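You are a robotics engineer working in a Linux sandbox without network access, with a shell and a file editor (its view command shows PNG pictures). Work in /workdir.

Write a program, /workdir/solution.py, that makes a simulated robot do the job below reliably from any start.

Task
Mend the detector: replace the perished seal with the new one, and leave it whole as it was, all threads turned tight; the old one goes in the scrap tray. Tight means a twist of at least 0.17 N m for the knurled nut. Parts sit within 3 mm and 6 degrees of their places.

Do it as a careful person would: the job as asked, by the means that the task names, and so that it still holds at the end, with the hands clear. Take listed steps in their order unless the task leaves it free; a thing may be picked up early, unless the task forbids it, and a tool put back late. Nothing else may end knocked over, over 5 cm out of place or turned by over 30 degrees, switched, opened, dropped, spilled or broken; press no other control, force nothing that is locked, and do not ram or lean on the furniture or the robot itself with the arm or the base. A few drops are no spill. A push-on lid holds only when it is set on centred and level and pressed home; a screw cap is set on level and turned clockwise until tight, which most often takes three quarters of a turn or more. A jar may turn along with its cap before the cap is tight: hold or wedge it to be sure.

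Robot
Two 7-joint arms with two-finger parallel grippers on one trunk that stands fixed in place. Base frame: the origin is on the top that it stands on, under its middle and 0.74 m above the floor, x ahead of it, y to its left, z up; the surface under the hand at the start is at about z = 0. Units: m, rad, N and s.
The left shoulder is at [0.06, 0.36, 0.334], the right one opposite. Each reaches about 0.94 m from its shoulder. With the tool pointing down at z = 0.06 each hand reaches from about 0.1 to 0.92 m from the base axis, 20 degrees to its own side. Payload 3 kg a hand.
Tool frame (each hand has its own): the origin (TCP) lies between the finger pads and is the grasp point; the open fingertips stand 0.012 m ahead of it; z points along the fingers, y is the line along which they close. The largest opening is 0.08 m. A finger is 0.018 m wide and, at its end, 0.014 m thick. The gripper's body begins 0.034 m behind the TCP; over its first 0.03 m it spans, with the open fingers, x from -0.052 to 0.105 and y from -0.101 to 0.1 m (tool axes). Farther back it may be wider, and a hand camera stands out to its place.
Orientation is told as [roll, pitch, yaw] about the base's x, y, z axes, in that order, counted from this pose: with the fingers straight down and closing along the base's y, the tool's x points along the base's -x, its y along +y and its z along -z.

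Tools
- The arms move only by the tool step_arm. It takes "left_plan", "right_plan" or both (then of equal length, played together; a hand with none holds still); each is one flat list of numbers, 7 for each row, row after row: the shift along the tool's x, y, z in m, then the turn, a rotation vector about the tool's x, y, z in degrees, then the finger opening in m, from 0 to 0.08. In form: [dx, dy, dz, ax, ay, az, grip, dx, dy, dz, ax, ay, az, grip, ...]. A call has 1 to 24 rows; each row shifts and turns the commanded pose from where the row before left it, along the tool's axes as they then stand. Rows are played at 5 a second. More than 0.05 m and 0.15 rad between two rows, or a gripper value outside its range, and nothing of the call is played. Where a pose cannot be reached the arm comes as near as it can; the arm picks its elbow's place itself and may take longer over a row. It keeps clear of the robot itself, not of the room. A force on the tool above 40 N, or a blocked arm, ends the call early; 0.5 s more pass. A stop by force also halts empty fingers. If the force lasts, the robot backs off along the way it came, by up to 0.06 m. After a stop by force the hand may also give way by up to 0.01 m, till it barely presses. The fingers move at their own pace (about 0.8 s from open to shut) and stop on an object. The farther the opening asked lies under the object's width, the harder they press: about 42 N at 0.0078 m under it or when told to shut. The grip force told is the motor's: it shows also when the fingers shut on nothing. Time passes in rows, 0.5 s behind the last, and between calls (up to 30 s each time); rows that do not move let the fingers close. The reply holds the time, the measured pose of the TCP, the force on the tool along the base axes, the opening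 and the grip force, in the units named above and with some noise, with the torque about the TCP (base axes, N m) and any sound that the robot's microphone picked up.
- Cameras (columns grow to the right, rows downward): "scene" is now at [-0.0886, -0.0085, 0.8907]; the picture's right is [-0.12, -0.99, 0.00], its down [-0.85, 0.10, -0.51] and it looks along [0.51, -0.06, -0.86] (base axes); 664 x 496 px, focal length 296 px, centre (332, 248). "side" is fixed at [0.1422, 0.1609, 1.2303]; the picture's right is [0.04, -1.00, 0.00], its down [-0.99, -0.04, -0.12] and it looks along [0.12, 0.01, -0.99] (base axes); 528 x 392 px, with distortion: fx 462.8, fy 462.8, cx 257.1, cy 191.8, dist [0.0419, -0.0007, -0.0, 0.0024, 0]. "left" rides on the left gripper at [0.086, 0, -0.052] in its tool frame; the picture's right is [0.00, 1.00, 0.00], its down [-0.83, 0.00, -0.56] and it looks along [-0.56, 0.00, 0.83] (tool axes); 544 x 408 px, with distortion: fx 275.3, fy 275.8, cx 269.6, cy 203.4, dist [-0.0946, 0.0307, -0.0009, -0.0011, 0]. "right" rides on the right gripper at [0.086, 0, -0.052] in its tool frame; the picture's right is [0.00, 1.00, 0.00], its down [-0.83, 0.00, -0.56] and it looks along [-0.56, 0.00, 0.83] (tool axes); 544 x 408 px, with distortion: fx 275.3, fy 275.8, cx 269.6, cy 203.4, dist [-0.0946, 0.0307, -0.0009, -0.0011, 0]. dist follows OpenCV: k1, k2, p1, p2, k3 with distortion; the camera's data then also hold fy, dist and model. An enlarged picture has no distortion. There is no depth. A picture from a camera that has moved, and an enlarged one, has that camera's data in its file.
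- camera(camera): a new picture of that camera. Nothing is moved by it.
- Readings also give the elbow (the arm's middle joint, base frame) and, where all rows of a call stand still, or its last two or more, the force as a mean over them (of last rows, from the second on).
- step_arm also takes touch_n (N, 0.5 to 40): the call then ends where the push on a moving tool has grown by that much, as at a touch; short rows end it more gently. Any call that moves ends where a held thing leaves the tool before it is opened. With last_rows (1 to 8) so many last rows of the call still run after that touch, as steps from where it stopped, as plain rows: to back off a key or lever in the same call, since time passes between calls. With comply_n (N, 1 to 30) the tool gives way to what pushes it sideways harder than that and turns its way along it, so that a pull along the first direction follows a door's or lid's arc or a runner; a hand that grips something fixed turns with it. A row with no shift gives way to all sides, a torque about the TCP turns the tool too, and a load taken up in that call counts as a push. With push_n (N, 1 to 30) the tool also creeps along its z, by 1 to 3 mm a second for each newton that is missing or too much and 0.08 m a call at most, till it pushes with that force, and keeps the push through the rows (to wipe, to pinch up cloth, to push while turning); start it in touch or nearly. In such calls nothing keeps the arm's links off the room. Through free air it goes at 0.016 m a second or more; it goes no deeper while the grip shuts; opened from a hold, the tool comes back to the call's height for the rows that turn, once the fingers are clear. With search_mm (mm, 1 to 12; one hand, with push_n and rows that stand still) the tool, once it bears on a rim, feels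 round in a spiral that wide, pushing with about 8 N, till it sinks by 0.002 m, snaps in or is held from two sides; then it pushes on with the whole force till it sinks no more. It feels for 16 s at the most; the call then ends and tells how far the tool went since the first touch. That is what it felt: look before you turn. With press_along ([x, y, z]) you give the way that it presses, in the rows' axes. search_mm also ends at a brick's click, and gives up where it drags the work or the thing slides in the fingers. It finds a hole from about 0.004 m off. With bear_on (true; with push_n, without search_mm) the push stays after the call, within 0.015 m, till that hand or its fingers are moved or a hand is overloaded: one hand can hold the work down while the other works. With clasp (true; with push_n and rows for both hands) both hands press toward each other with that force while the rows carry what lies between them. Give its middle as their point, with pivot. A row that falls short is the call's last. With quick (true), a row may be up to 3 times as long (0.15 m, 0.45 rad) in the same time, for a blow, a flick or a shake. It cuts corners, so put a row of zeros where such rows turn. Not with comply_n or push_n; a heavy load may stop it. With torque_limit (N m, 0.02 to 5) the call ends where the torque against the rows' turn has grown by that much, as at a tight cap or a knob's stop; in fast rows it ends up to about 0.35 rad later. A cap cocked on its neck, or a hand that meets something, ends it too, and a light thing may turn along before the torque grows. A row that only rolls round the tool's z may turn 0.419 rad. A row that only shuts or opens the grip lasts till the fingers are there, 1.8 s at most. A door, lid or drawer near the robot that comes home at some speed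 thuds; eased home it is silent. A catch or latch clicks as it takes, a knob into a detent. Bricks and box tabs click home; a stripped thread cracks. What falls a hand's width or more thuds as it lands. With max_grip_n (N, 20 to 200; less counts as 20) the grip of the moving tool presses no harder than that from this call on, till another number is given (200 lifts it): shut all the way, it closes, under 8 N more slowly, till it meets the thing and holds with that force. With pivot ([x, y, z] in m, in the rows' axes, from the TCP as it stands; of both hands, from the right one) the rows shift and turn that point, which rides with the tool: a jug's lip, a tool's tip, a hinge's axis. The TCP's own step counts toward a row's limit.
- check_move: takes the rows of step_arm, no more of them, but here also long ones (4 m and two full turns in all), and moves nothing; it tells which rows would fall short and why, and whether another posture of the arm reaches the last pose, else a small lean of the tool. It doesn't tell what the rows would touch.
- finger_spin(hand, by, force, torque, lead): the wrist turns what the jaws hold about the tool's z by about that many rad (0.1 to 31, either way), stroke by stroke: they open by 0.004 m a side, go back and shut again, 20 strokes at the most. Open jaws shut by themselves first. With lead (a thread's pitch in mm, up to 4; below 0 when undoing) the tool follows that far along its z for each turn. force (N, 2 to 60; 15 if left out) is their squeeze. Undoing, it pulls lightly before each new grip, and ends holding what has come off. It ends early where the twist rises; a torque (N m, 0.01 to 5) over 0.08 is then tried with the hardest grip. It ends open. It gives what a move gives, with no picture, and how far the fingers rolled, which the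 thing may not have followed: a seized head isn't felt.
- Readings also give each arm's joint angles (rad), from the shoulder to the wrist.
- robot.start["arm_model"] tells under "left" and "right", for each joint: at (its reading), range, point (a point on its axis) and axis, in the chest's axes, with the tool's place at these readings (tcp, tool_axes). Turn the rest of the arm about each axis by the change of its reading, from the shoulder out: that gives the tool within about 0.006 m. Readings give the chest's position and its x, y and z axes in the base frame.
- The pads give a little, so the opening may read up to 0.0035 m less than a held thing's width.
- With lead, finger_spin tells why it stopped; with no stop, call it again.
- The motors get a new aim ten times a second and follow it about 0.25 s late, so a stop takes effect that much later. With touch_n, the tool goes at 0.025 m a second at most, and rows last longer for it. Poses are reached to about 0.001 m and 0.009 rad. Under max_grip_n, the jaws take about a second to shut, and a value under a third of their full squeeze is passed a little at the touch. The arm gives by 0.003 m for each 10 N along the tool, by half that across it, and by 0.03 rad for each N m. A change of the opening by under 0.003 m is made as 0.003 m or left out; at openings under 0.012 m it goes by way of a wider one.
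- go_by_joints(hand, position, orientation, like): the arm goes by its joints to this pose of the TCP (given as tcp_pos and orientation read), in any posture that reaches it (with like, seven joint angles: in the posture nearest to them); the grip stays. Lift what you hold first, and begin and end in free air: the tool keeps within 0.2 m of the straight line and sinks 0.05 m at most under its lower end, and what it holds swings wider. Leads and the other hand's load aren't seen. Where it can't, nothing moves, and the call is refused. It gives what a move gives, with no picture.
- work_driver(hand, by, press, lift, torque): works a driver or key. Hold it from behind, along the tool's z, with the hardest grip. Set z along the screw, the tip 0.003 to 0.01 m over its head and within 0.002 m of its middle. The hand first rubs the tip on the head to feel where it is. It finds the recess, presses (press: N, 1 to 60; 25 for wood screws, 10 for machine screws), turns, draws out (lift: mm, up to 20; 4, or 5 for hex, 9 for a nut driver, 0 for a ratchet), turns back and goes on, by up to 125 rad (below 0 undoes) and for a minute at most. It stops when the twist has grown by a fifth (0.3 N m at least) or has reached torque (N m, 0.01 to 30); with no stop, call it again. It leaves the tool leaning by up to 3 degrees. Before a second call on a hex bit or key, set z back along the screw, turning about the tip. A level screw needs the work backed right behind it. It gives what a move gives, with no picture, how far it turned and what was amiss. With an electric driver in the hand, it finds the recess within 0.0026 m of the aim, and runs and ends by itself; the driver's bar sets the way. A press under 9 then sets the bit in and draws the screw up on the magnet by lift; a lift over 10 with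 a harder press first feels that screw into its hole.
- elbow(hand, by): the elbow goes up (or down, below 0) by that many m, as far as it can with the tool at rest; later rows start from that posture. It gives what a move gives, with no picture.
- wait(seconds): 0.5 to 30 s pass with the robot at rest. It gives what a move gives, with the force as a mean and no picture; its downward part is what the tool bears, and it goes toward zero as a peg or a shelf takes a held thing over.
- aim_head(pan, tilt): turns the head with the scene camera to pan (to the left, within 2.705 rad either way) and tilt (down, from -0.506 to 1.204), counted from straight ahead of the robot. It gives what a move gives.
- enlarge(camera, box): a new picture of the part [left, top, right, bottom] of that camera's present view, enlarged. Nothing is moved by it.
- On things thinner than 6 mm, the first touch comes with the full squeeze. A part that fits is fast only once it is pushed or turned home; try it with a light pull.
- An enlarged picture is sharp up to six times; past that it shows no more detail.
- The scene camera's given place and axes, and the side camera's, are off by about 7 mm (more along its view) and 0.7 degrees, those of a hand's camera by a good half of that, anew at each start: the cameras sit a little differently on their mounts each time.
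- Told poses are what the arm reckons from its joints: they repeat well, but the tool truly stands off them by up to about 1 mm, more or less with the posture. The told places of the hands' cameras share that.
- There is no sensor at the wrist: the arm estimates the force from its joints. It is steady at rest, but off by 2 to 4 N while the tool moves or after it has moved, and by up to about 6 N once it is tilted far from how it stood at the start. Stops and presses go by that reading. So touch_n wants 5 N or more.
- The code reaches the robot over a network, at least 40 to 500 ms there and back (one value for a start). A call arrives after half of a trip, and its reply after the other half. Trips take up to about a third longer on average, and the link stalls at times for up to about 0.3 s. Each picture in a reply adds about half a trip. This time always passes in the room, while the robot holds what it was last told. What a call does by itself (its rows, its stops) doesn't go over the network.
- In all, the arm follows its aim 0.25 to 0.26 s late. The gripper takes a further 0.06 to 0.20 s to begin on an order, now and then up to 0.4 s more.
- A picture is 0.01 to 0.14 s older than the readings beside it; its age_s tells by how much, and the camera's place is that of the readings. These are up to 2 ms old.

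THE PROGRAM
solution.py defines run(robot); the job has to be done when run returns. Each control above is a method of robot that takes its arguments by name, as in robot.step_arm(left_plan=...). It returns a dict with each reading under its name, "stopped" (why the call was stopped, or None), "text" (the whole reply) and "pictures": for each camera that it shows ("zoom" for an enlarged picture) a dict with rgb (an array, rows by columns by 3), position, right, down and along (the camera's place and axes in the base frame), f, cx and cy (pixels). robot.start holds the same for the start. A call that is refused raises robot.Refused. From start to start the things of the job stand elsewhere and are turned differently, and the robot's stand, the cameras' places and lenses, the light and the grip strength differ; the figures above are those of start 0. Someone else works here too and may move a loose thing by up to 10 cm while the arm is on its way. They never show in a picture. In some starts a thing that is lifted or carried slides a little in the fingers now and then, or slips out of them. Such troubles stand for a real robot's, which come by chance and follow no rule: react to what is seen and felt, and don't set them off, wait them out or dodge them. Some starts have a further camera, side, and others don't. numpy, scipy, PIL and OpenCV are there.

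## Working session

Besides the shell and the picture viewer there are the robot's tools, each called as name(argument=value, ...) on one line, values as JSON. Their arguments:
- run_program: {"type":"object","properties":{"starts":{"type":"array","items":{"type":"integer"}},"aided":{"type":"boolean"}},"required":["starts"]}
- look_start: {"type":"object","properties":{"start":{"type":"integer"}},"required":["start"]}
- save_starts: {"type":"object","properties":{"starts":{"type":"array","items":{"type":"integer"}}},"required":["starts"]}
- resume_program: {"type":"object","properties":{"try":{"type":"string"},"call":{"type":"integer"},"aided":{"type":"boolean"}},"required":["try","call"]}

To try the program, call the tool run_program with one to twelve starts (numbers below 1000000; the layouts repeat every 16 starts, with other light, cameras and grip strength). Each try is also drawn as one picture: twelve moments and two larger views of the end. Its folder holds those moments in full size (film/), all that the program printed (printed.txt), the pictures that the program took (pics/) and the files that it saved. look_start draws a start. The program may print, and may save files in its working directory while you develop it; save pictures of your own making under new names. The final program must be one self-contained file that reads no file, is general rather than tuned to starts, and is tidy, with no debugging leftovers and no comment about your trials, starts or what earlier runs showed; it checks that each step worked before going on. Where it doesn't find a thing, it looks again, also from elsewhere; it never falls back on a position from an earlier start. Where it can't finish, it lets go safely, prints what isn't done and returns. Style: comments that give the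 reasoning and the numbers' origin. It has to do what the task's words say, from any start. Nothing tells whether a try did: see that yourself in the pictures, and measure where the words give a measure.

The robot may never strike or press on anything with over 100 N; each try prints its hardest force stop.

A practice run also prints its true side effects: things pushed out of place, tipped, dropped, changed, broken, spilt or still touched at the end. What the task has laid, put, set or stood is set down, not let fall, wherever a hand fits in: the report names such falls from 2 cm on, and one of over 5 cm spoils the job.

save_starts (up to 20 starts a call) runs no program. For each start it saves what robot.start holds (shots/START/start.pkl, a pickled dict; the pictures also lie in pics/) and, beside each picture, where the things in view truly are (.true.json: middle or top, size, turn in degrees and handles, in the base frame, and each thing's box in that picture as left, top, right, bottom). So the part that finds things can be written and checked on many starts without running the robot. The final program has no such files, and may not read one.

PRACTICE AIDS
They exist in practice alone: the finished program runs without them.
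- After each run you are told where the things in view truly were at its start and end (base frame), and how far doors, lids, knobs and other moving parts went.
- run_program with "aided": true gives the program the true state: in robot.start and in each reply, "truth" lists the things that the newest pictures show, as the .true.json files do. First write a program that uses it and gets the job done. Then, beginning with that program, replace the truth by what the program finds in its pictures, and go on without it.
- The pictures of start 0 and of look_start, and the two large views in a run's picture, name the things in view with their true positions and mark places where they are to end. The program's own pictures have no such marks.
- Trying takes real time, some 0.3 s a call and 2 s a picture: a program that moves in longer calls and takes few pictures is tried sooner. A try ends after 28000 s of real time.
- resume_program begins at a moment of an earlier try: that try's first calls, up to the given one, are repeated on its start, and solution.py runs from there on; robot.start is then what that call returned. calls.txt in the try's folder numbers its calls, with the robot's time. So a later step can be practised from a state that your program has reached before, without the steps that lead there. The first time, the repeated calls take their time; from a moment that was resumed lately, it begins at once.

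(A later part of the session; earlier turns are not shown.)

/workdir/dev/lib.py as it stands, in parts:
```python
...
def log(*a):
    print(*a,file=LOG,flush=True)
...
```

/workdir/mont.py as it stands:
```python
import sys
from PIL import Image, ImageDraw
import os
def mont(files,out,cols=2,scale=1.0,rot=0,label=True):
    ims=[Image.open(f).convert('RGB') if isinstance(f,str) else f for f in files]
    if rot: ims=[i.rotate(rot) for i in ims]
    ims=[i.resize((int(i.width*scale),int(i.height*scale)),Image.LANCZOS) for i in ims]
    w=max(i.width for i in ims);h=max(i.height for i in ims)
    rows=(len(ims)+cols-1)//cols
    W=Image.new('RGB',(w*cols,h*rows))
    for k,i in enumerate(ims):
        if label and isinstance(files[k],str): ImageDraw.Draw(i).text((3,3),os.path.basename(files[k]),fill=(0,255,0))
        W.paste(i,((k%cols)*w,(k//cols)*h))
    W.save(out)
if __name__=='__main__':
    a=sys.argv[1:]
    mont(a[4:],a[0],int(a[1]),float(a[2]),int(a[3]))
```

View /tmp/m.png

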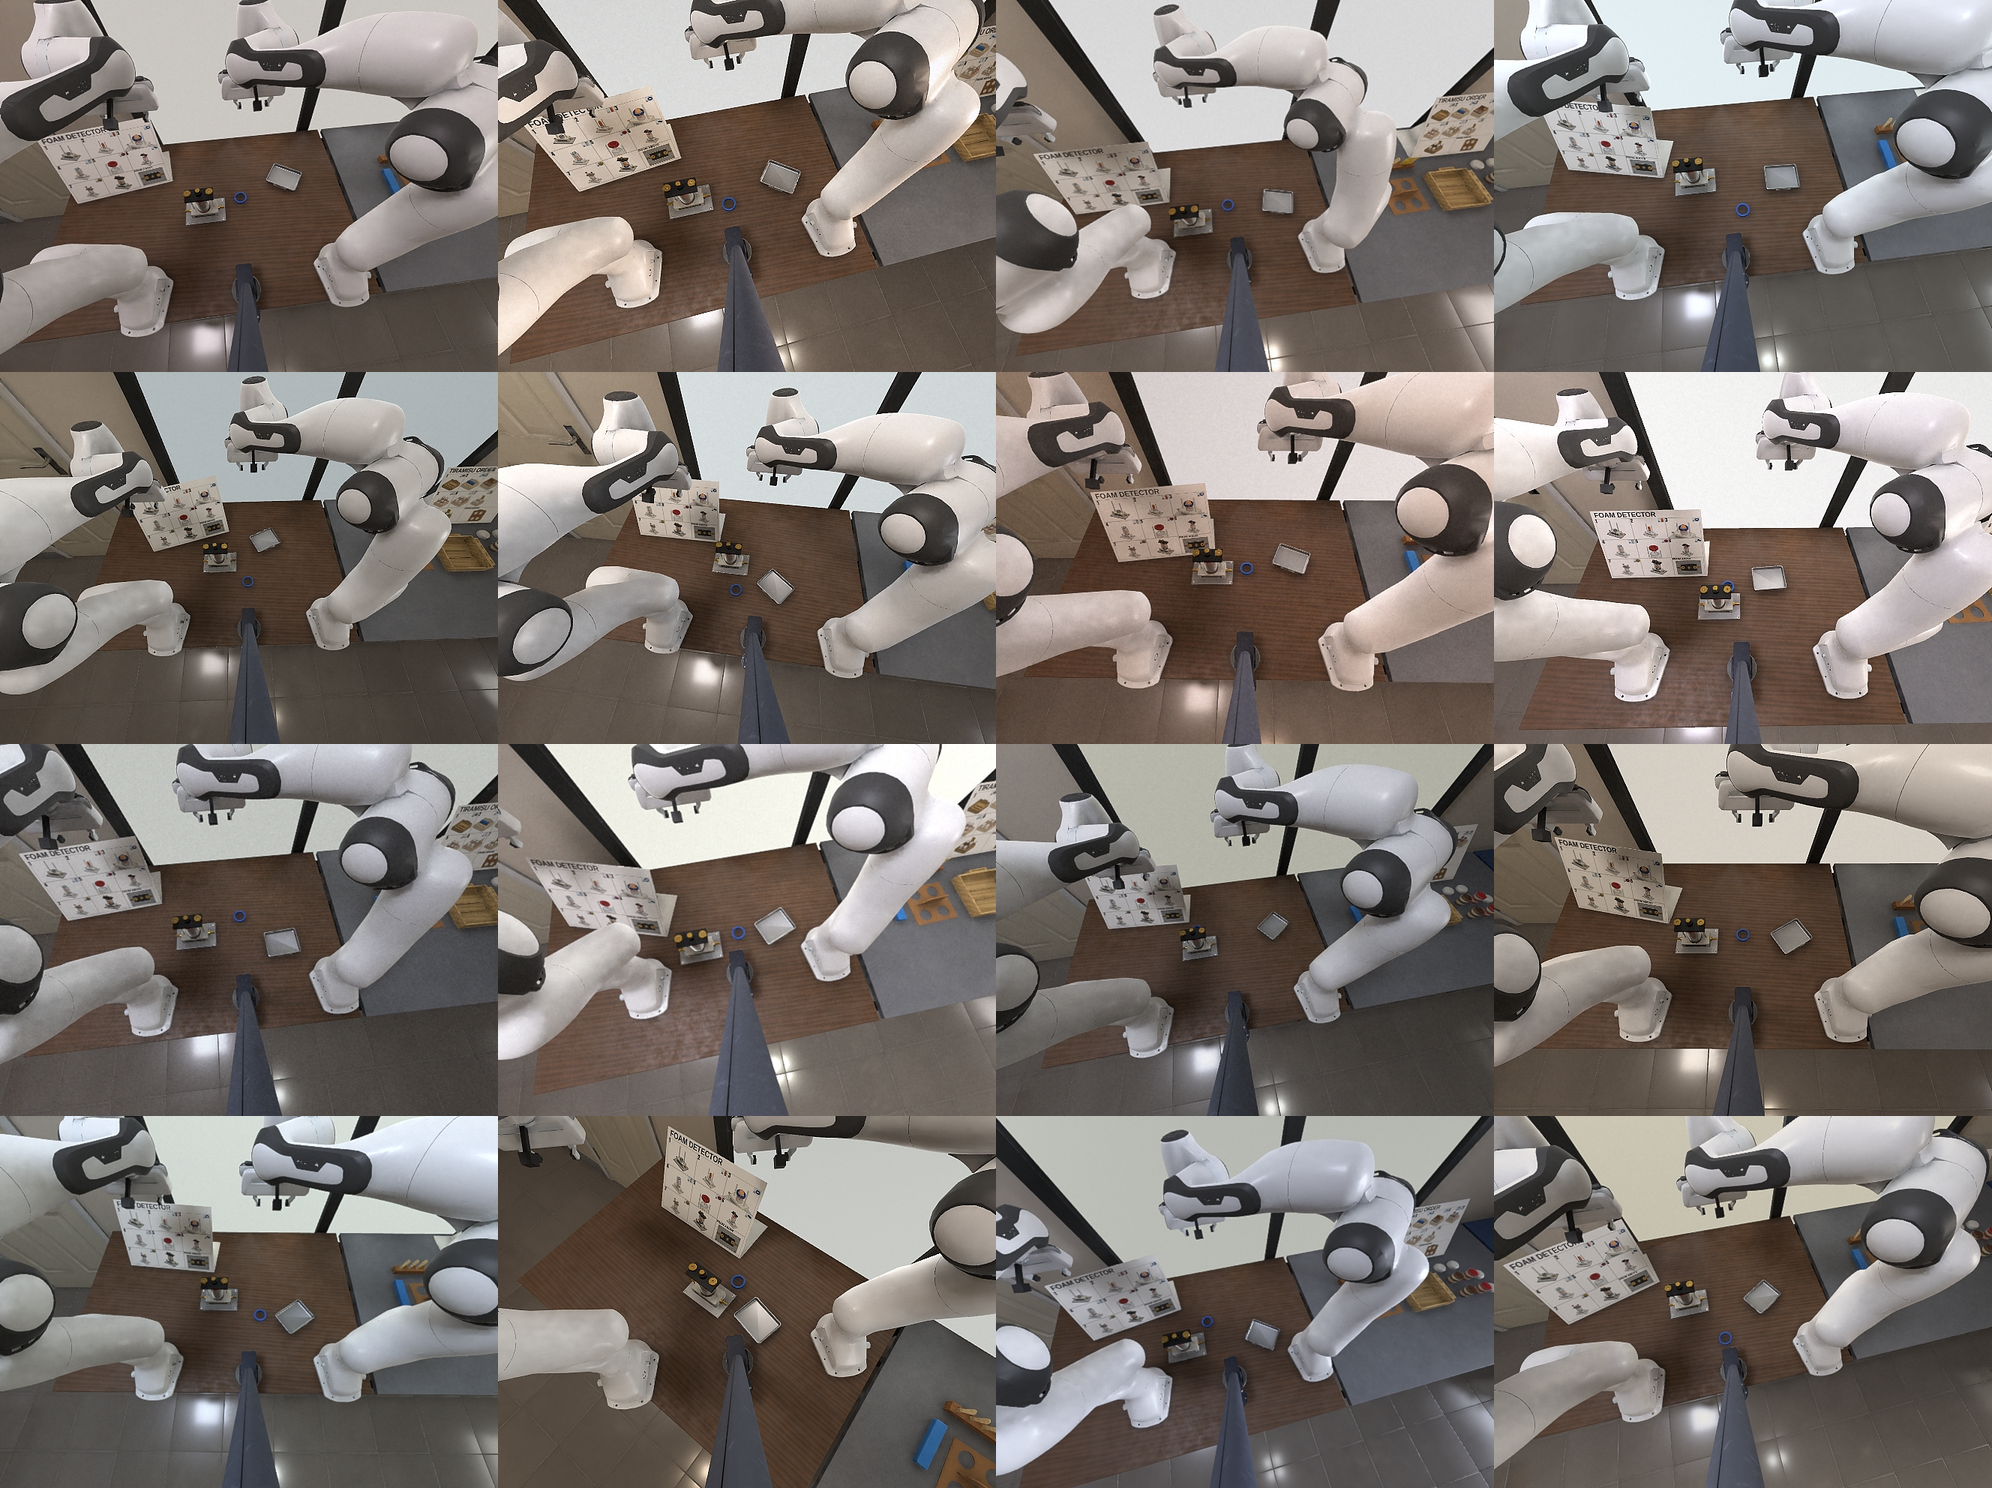

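```bash
mkdir -p /workdir/t && cd /workdir && cat > t/calib1.py <<'E'
import pickle,numpy as np,cv2,glob
from scipy.optimize import least_squares
from scipy.spatial.transform import Rotation as Rot
np.set_printoptions(precision=2,suppress=True,linewidth=200)
ANG=np.linspace(0,2*np.pi,32,endpoint=False); DIRS=np.c_[np.cos(ANG),np.sin(ANG)]
def circ(r,z,n=48):
    a=np.linspace(0,2*np.pi,n,endpoint=False); return np.c_[r*np.cos(a),r*np.sin(a),np.full(n,z)]
class View:
    def __init__(s,p):
        s.rgb=p['rgb']; s.p=np.array(p['position']); s.R=Rot.from_matrix(np.array([p['right'],p['down'],p['along']])).as_matrix(); s.f=p['f']; s.c=np.array([p['cx'],p['cy']])
        im=np.log(cv2.GaussianBlur(s.rgb.astype(np.float32),(0,0),0.8)+2)
        s.a=im[...,0]-im[...,1]; s.b=im[...,1]-im[...,2]; s.g=np.exp(im[...,1])
    def proj(s,P,m=np.zeros(6)):
        d=Rot.from_rotvec(m[3:]).apply((P-s.p)@s.R.T+m[:3])
        return s.c+s.f*d[...,:2]/d[...,2:]
def blobs(mask):
    cs,_=cv2.findContours(cv2.morphologyEx(mask.astype(np.uint8),cv2.MORPH_OPEN,np.ones((3,3))),cv2.RETR_EXTERNAL,cv2.CHAIN_APPROX_NONE)
    return [c[:,0].astype(float) for c in cs if cv2.contourArea(c)>60]
D=[]
for fn in sorted(glob.glob('runs/027_start*/data.pkl')):
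    d=pickle.load(open(fn,'rb')); T={t['name']:t for t in d['start']['truth']}
    C=np.array(T['vent head']['centre']); C[2]=0; psi=np.radians(T['vent head']['yaw']%180)
    obs=[]
    for k,(tag,p,tr,r) in enumerate(d['v']):
        if tag in('scene','hi'): continue
        v=View(p); B=blobs((v.b>0.75)&(v.a<0.62)&(v.g>18))
        H,W=v.g.shape
        for j in (-1,0,1):
            P=C+j*0.041*np.array([np.cos(psi),np.sin(psi),0])+[0,0,0.18 if j==0 else 0.166]
            uv=v.proj(P); b=min(B,key=lambda b:np.linalg.norm((b.min(0)+b.max(0))/2-uv))
            if np.ptp(b,axis=0).max()>1.5*0.025*v.f/np.linalg.norm(P-v.p): continue
            s=b@DIRS.T; e=b[s.argmax(0)]; ok=(e>2).all(1)&(e<[W-3,H-3]).all(1)
            obs.append((k,v,j,s.max(0)+0.5,ok))
    D.append((fn,C,psi,obs))
def res(x,g,obs,full=False):
    out=[]
    for k,v,j,s,ok in obs:
        M=np.r_[circ(g[0],0.171),circ(g[0],0.171-g[1])] if j else np.r_[circ(g[2],0.185-g[3]),circ(g[2]-g[3],0.185),circ(g[2],0.173)]
        P=M+[x[0]+j*0.041*np.cos(x[2]),x[1]+j*0.041*np.sin(x[2]),0]
        r=((v.proj(P,x[3:9])@DIRS.T).max(0)-s)
        out.append(r*ok if full else r[ok])
    return out if full else np.concatenate(out)
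g0=np.array([0.0125,0.010,0.008,0.001])
for fn,C,psi,obs in D:
    f=lambda x:np.r_[res(x,x[9:],obs),x[3:6]/0.004,x[6:9]/0.007]
    s=least_squares(f,np.r_[C[:2],psi,np.zeros(6),g0],loss='soft_l1',x_scale=0.001)
    x=s.x; r=res(x,x[9:],obs)
    print(fn[5:17],len(obs),'dC',(x[:2]-C[:2])*1e3,'dpsi %.2f'%np.degrees(x[2]-psi),'t',x[3:6]*1e3,'r',np.degrees(x[6:9]),'g',x[9:]*1e3,'rms %.2f'%r.std())
for o,r in zip(obs,res(x,x[9:],obs,True)): print(o[0],o[2],np.round(r[::2],1))
E
python3 t/calib1.py
```

```text
027_start1/d 14 dC [-1.09  0.8 ] dpsi -0.10 t [ 1.45 -2.5   6.77] r [-0.02  0.15 -0.03] g [12.29  9.73  7.43 -0.35] rms 10.61
027_start10/ 14 dC [ 1.28 -1.13] dpsi -0.15 t [ 3.14  2.98 -5.57] r [ 0.01 -0.16 -0.18] g [12.11  9.15  7.01 -0.61] rms 10.28
027_start13/ 14 dC [ 1.54 -0.17] dpsi -0.17 t [ 3.28 -1.14 -3.44] r [0.18 0.3  0.05] g [11.96  9.89  7.61  0.4 ] rms 12.91
027_start15/ 14 dC [1.27 0.56] dpsi -0.19 t [2.92 1.64 0.21] r [-0.14  0.15  0.04] g [11.92 10.41  7.4   0.3 ] rms 10.62
027_start4/d 14 dC [-1.74  0.22] dpsi -0.35 t [-1.42  3.86  7.53] r [-0.18  0.43  0.27] g [12.05  9.15  7.17 -0.45] rms 9.55
027_start5/d 14 dC [-0.99 -0.32] dpsi -0.02 t [-1.39 -2.31 -2.41] r [-0.06 -0.24 -0.17] g [12.03 10.45  7.55  0.27] rms 11.03
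027_start6/d 14 dC [1.04 0.56] dpsi 0.01 t [-2.58  2.58  0.81] r [ 0.04 -0.31 -0.01] g [11.89 10.53  7.39  0.34] rms 13.08
027_start7/d 14 dC [-1.47  0.44] dpsi -0.04 t [ 1.9  -0.57  5.66] r [0.28 0.52 0.24] g [11.95 10.01  7.35  0.07] rms 14.31
027_start8/d 14 dC [-0.    1.49] dpsi -0.44 t [ 2.69 -2.3   3.04] r [-0.31 -0.19 -0.26] g [11.79 10.32  7.27  0.25] rms 10.66
2 -1 [ 0.3 -1.   0.  -0.1  0.5 -0.7 -0.3 -0.8 -0.9 -2.7  1.2  2.9  1.2  0.5  1.1  2.3]
2 0 [-0.7 -0.4  0.8  0.8  0.7  0.4  0.3 -1.1 -2.7  0.2  0.5 -0.2  0.3  0.6  2.7  2.6]
2 1 [-1.   0.4  0.7  0.2  0.3  0.1 -0.6 -1.3  0.1  2.2 -0.1 -0.5  1.1  1.   0.  -2. ]
3 -1 [ 2.9  0.3  0.6  0.5  0.3  0.3  0.2  0.7  0.8 -0.1  0.  -0.1  0.4 -1.  -0.2  4.4]
3 0 [-0.8  0.7  2.5  1.2  2.5  1.5  2.4  1.6 -0.5 -0.4 -0.2 -0.1  0.7 -0.   0.6  2.1]
3 1 [ 1.1  0.4  0.6  0.3  1.4  0.9  0.9 -0.   3.9  4.4 -1.  -1.2 -1.2 -0.5 -0.1 -2. ]
4 -1 [-0.5 -0.6 -0.7 -1.5 -1.3 -2.  -1.9 -1.8 -1.1  2.9  0.   0.   0.   0.   0.  -1.9]
4 0 [ -4.1 -26.9 -45.1 -57.8 -62.6 -60.  -49.2 -31.8 -10.3   2.1   0.4  -1.   -0.4   0.2   1.1   0.3]
5 -1 [-0.6 -1.1 -1.1 -1.2 -0.8 -0.7 -0.6 -2.2  0.7 -0.8 -1.1 -2.1  0.6 -0.7  1.7 -0.9]
5 0 [-1.3 -0.9  0.  -0.6 -0.7 -0.7  0.3 -0.5 -2.3 -0.2 -0.4 -0.4 -0.6 -1.5 -0.4 -0.9]
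5 1 [ 1.  -1.3  0.8  0.   0.4  0.1  0.1 -0.5 -0.5 -2.   0.7  0.8  0.6 -1.9 -0.6 -0.6]
7 -1 [ 0.  -0.2  0.9  0.4  1.5  0.5  0.3 -1.5  0.1  1.3 -0.2 -0.   2.   3.6  2.2 -1.9]
7 0 [-0.1  2.9  2.3  2.1  2.3  2.4  3.8 -1.  -2.2  1.3  5.4  1.8  1.9 -0.3  0.  -0.4]
7 1 [ 0.   1.4 11.  24.1 39.3 54.3 40.1 24.7 11.5  1.   0.2  3.5  1.4 -0.2 -0.4 -0.9]
```

```bash
cd /workdir && cat >> t/calib1.py <<'E'
from mont import mont
from PIL import Image
ims=[]
for fn in ['runs/027_start8/data.pkl','runs/027_start7/data.pkl','runs/027_start10/data.pkl']:
    d=pickle.load(open(fn,'rb'))
    for k in (2,3,5,7):
        v=View(d['v'][k][1]); im=np.clip(v.rgb*1.5,0,255).astype(np.uint8)
        for b in blobs((v.b>0.75)&(v.a<0.62)&(v.g>18)): im[b[:,1].astype(int),b[:,0].astype(int)]=(0,255,0)
        ims.append(Image.fromarray(im[30:290]))
mont(ims,'/tmp/m.png',3,1.2)
E
PYTHONPATH=. python3 t/calib1.py >/dev/null
```

```text
Traceback (most recent call last):
  File "/workdir/t/calib1.py", line 1, in <module>
    import pickle,numpy as np,cv2,glob
ModuleNotFoundError: No module named 'cv2'
```

View /tmp/m.png

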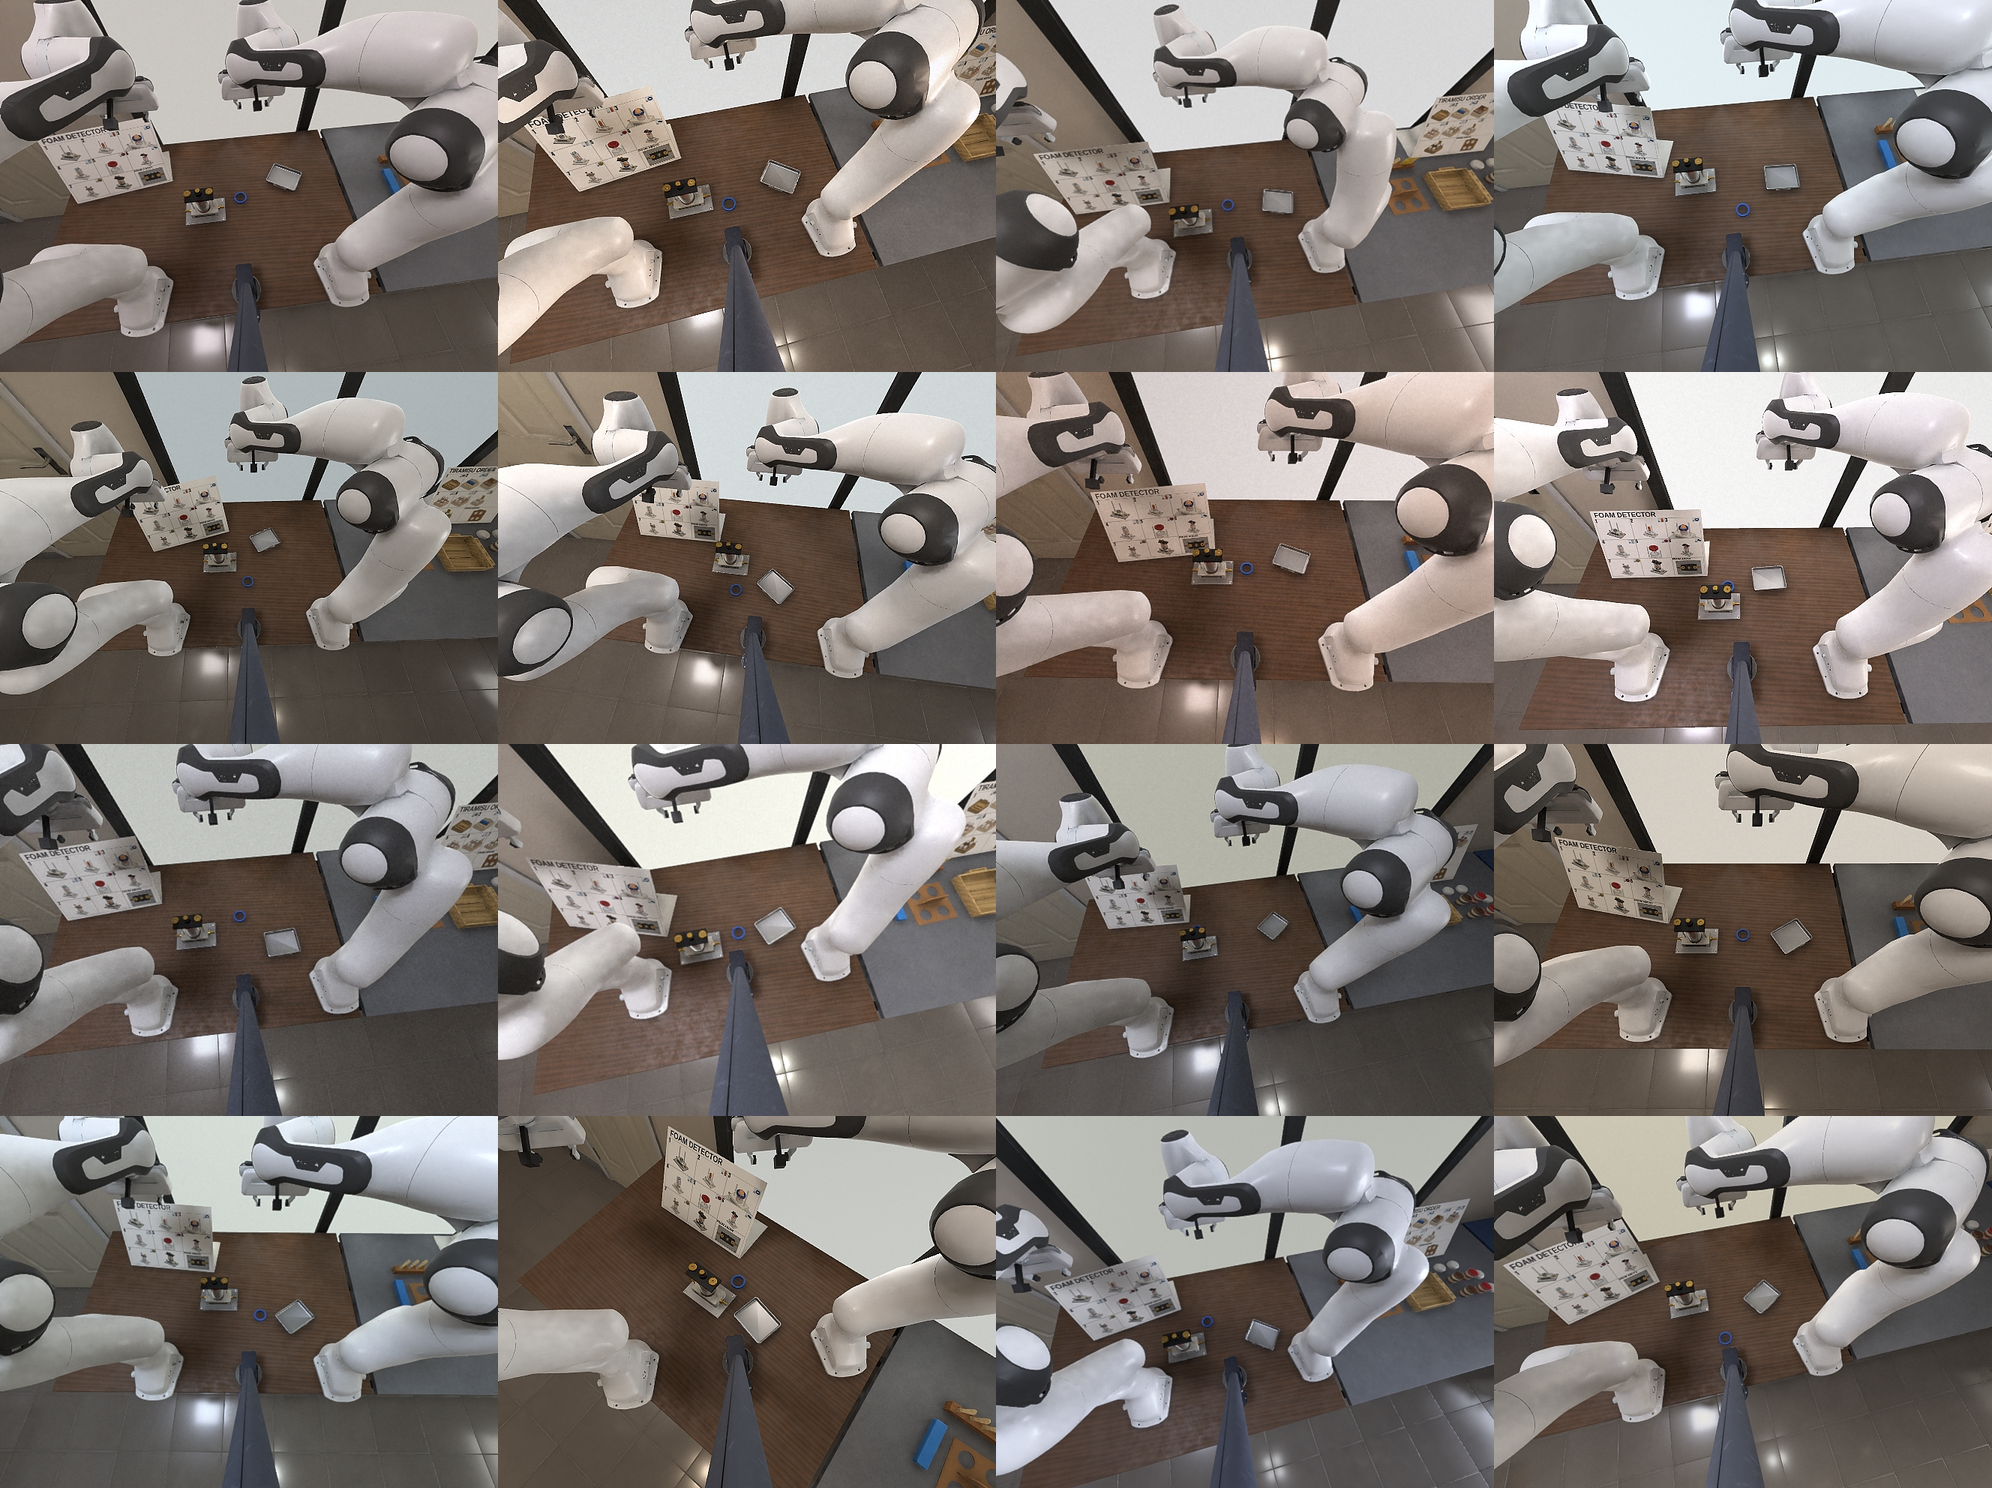

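```bash
cd /workdir && rm /tmp/m.png; cp mont.py t/; python3 t/calib1.py >/dev/null; ls /tmp/m.png
```

```text
/tmp/m.png
```

View /tmp/m.png

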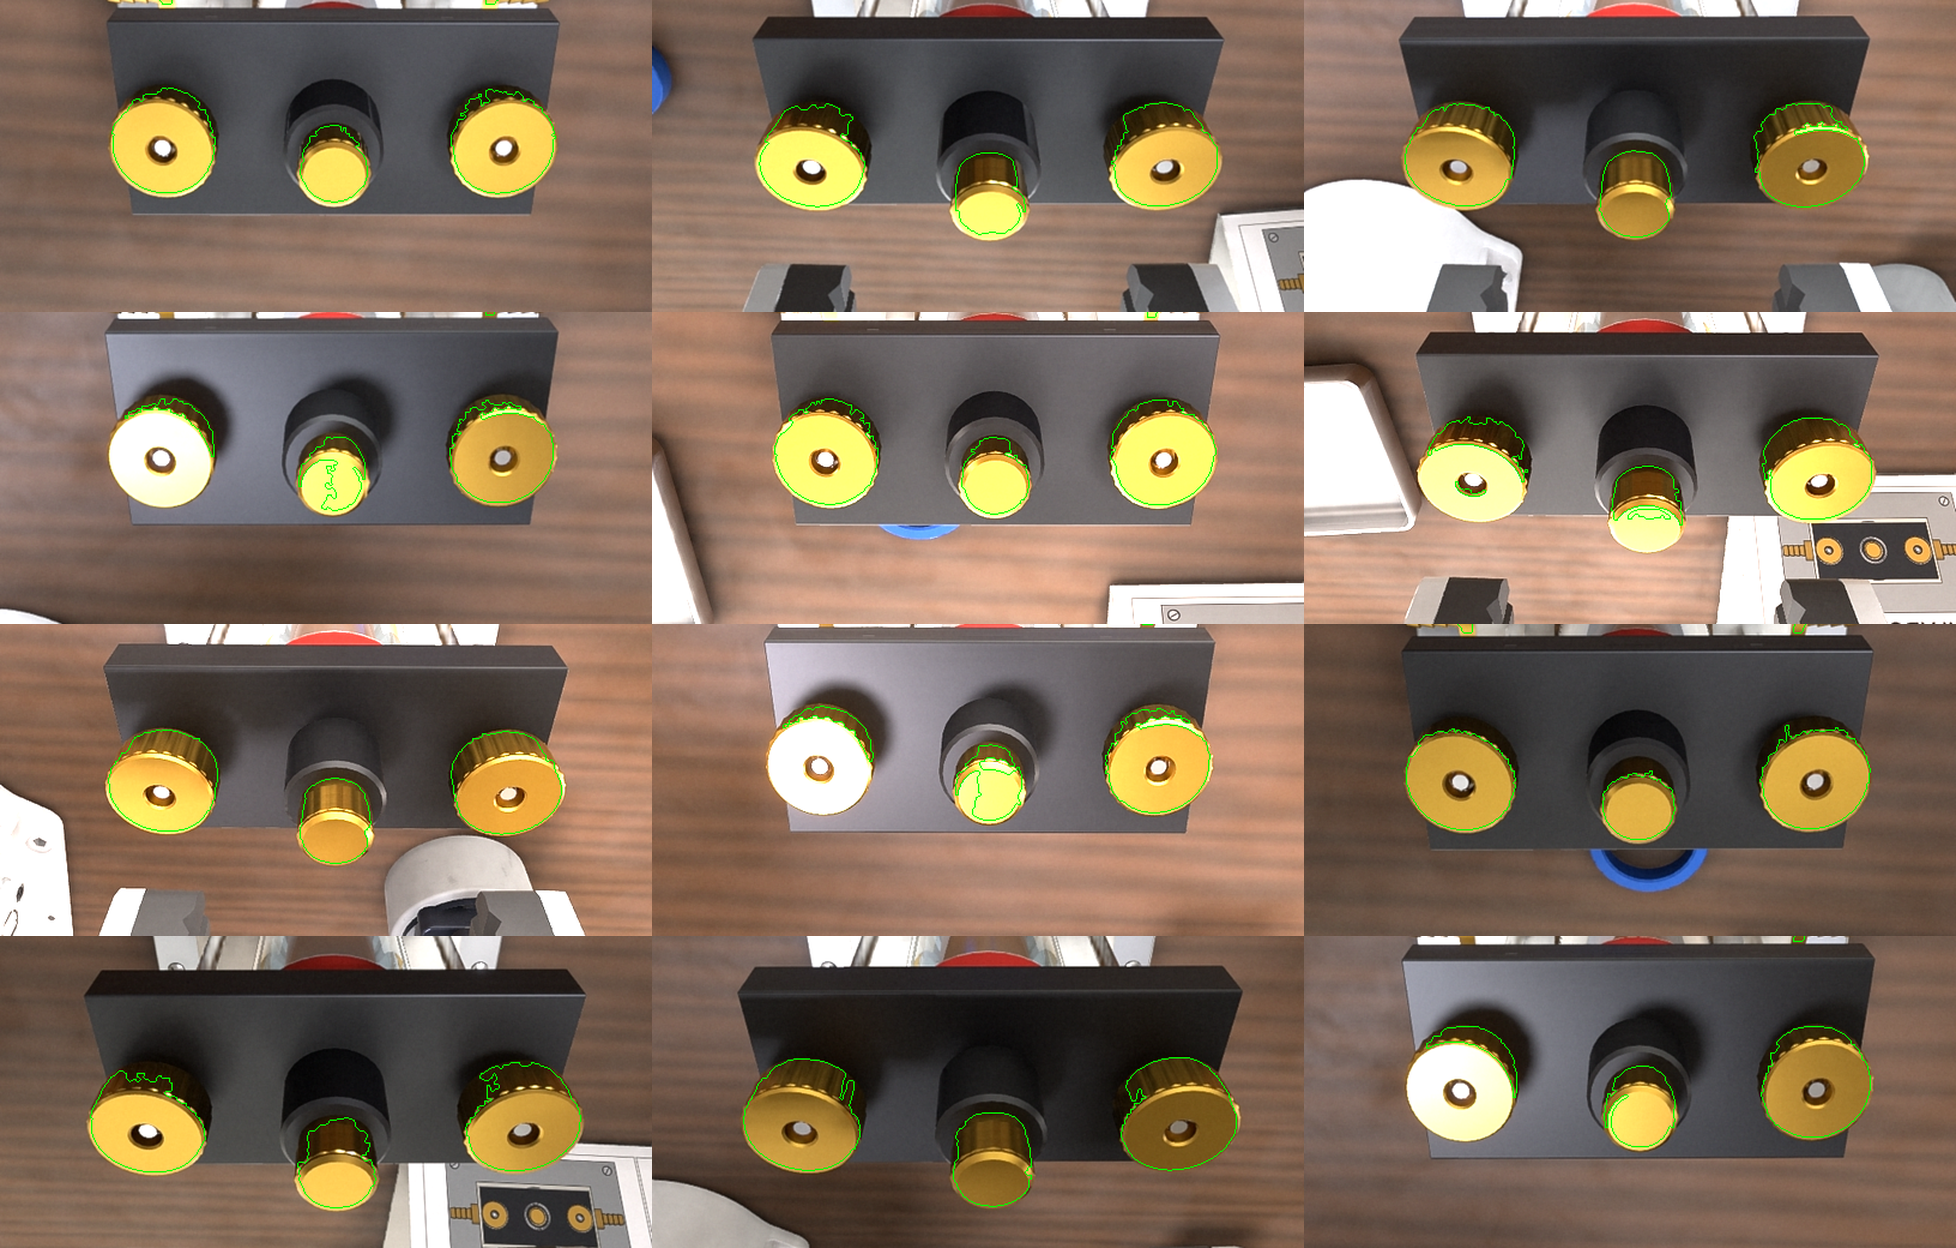

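```bash
cd /workdir && cat > t/top.py <<'E'
import pickle,numpy as np,cv2,glob,json
from PIL import Image
from mont import mont
def load(fn):
    j=json.load(open(fn.replace('.png','.json'))); j['rgb']=np.array(Image.open(fn).convert('RGB')); return j
def top(p,c,half,res):
    g=np.arange(-half,half,res)+res/2; X,Y=np.meshgrid(g,-g)
    P=np.stack([X+c[0],Y+c[1],X*0+c[2]],-1)-np.array(p['position'])
    x=P@np.array(p['right'])/(P@np.array(p['along'])); y=P@np.array(p['down'])/(P@np.array(p['along']))
    k=p.get('dist',np.zeros(5)); r2=x*x+y*y; gg=1+k[0]*r2+k[1]*r2*r2
    im=cv2.remap(p['rgb'],(p['cx']+p['f']*x*gg).astype('f4'),(p['cy']+p['f']*y*gg).astype('f4'),cv2.INTER_CUBIC)
    return im
if __name__=='__main__':
    print(open('runs/020_start0/pics/287_right.json').read())
    d=pickle.load(open('runs/027_start5/data.pkl','rb'))
    ims=[top(d['v'][2][1],(0.335,0.181,0.171),0.02,0.0001),top(d['v'][2][1],(0.335,0.14,0.185),0.02,0.0001),top(d['v'][2][1],(0.335,0.14,0.155),0.08,0.0004),
      top(load('runs/020_start0/pics/287_right.png'),(0.335,0.14,0.143),0.04,0.0002),
      top(load('runs/020_start0/pics/290_right.png'),(0.346,-0.13,0.012),0.08,0.0004),
      top(load('runs/019_start0/pics/236_right.png'),(0.459,-0.23,0.022),0.1,0.0005),
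      top(load('runs/019_start0/pics/236_right.png'),(0.379,-0.017,0.012),0.04,0.0002),
      top(load('runs/019_start0/pics/261_right.png'),(0.335,0.14,0.042),0.1,0.0005),
      top(load('runs/019_start0/pics/261_right.png'),(0.335,0.14,0.004),0.1,0.0005),
      top(d['v'][0][1],(0.4,0.2,0.0),0.4,0.002),top(d['v'][0][1],(0.4,0.2,0.265),0.4,0.002),top(d['v'][1][1],(0.4,0.2,0.265),0.4,0.002)]
    for im in ims:
        im[:]=np.clip(im*1.3,0,255)
        for i in range(0,400,50): im[i,::4]=(0,255,0); im[::4,i]=(0,255,0)
    mont([Image.fromarray(i) for i in ims],'/tmp/m.png',4,1.2)
    print([t for t in d['start']['truth'] if t['name']=='leaflet'])
E
python3 t/top.py
```

```text
{"position": [0.3337, 0.0535, 0.2513], "right": [-1.0, 0.0012, -0.0034], "down": [-0.001, 0.825, 0.5651], "along": [0.0035, 0.5651, -0.8251], "f": 275.3, "cx": 269.6, "cy": 203.4, "fy": 275.8, "dist": [-0.0946, 0.0307, -0.0009, -0.0011, 0], "model": "radial", "age_s": 0.031}
[{'name': 'leaflet', 'centre': [0.543, 0.429, 0.133], 'size': [0.42, 0.193, 0.265], 'yaw': -90.0, 'tilt': 0, 'foot_top_z': [0.0, 0.265]}]
```

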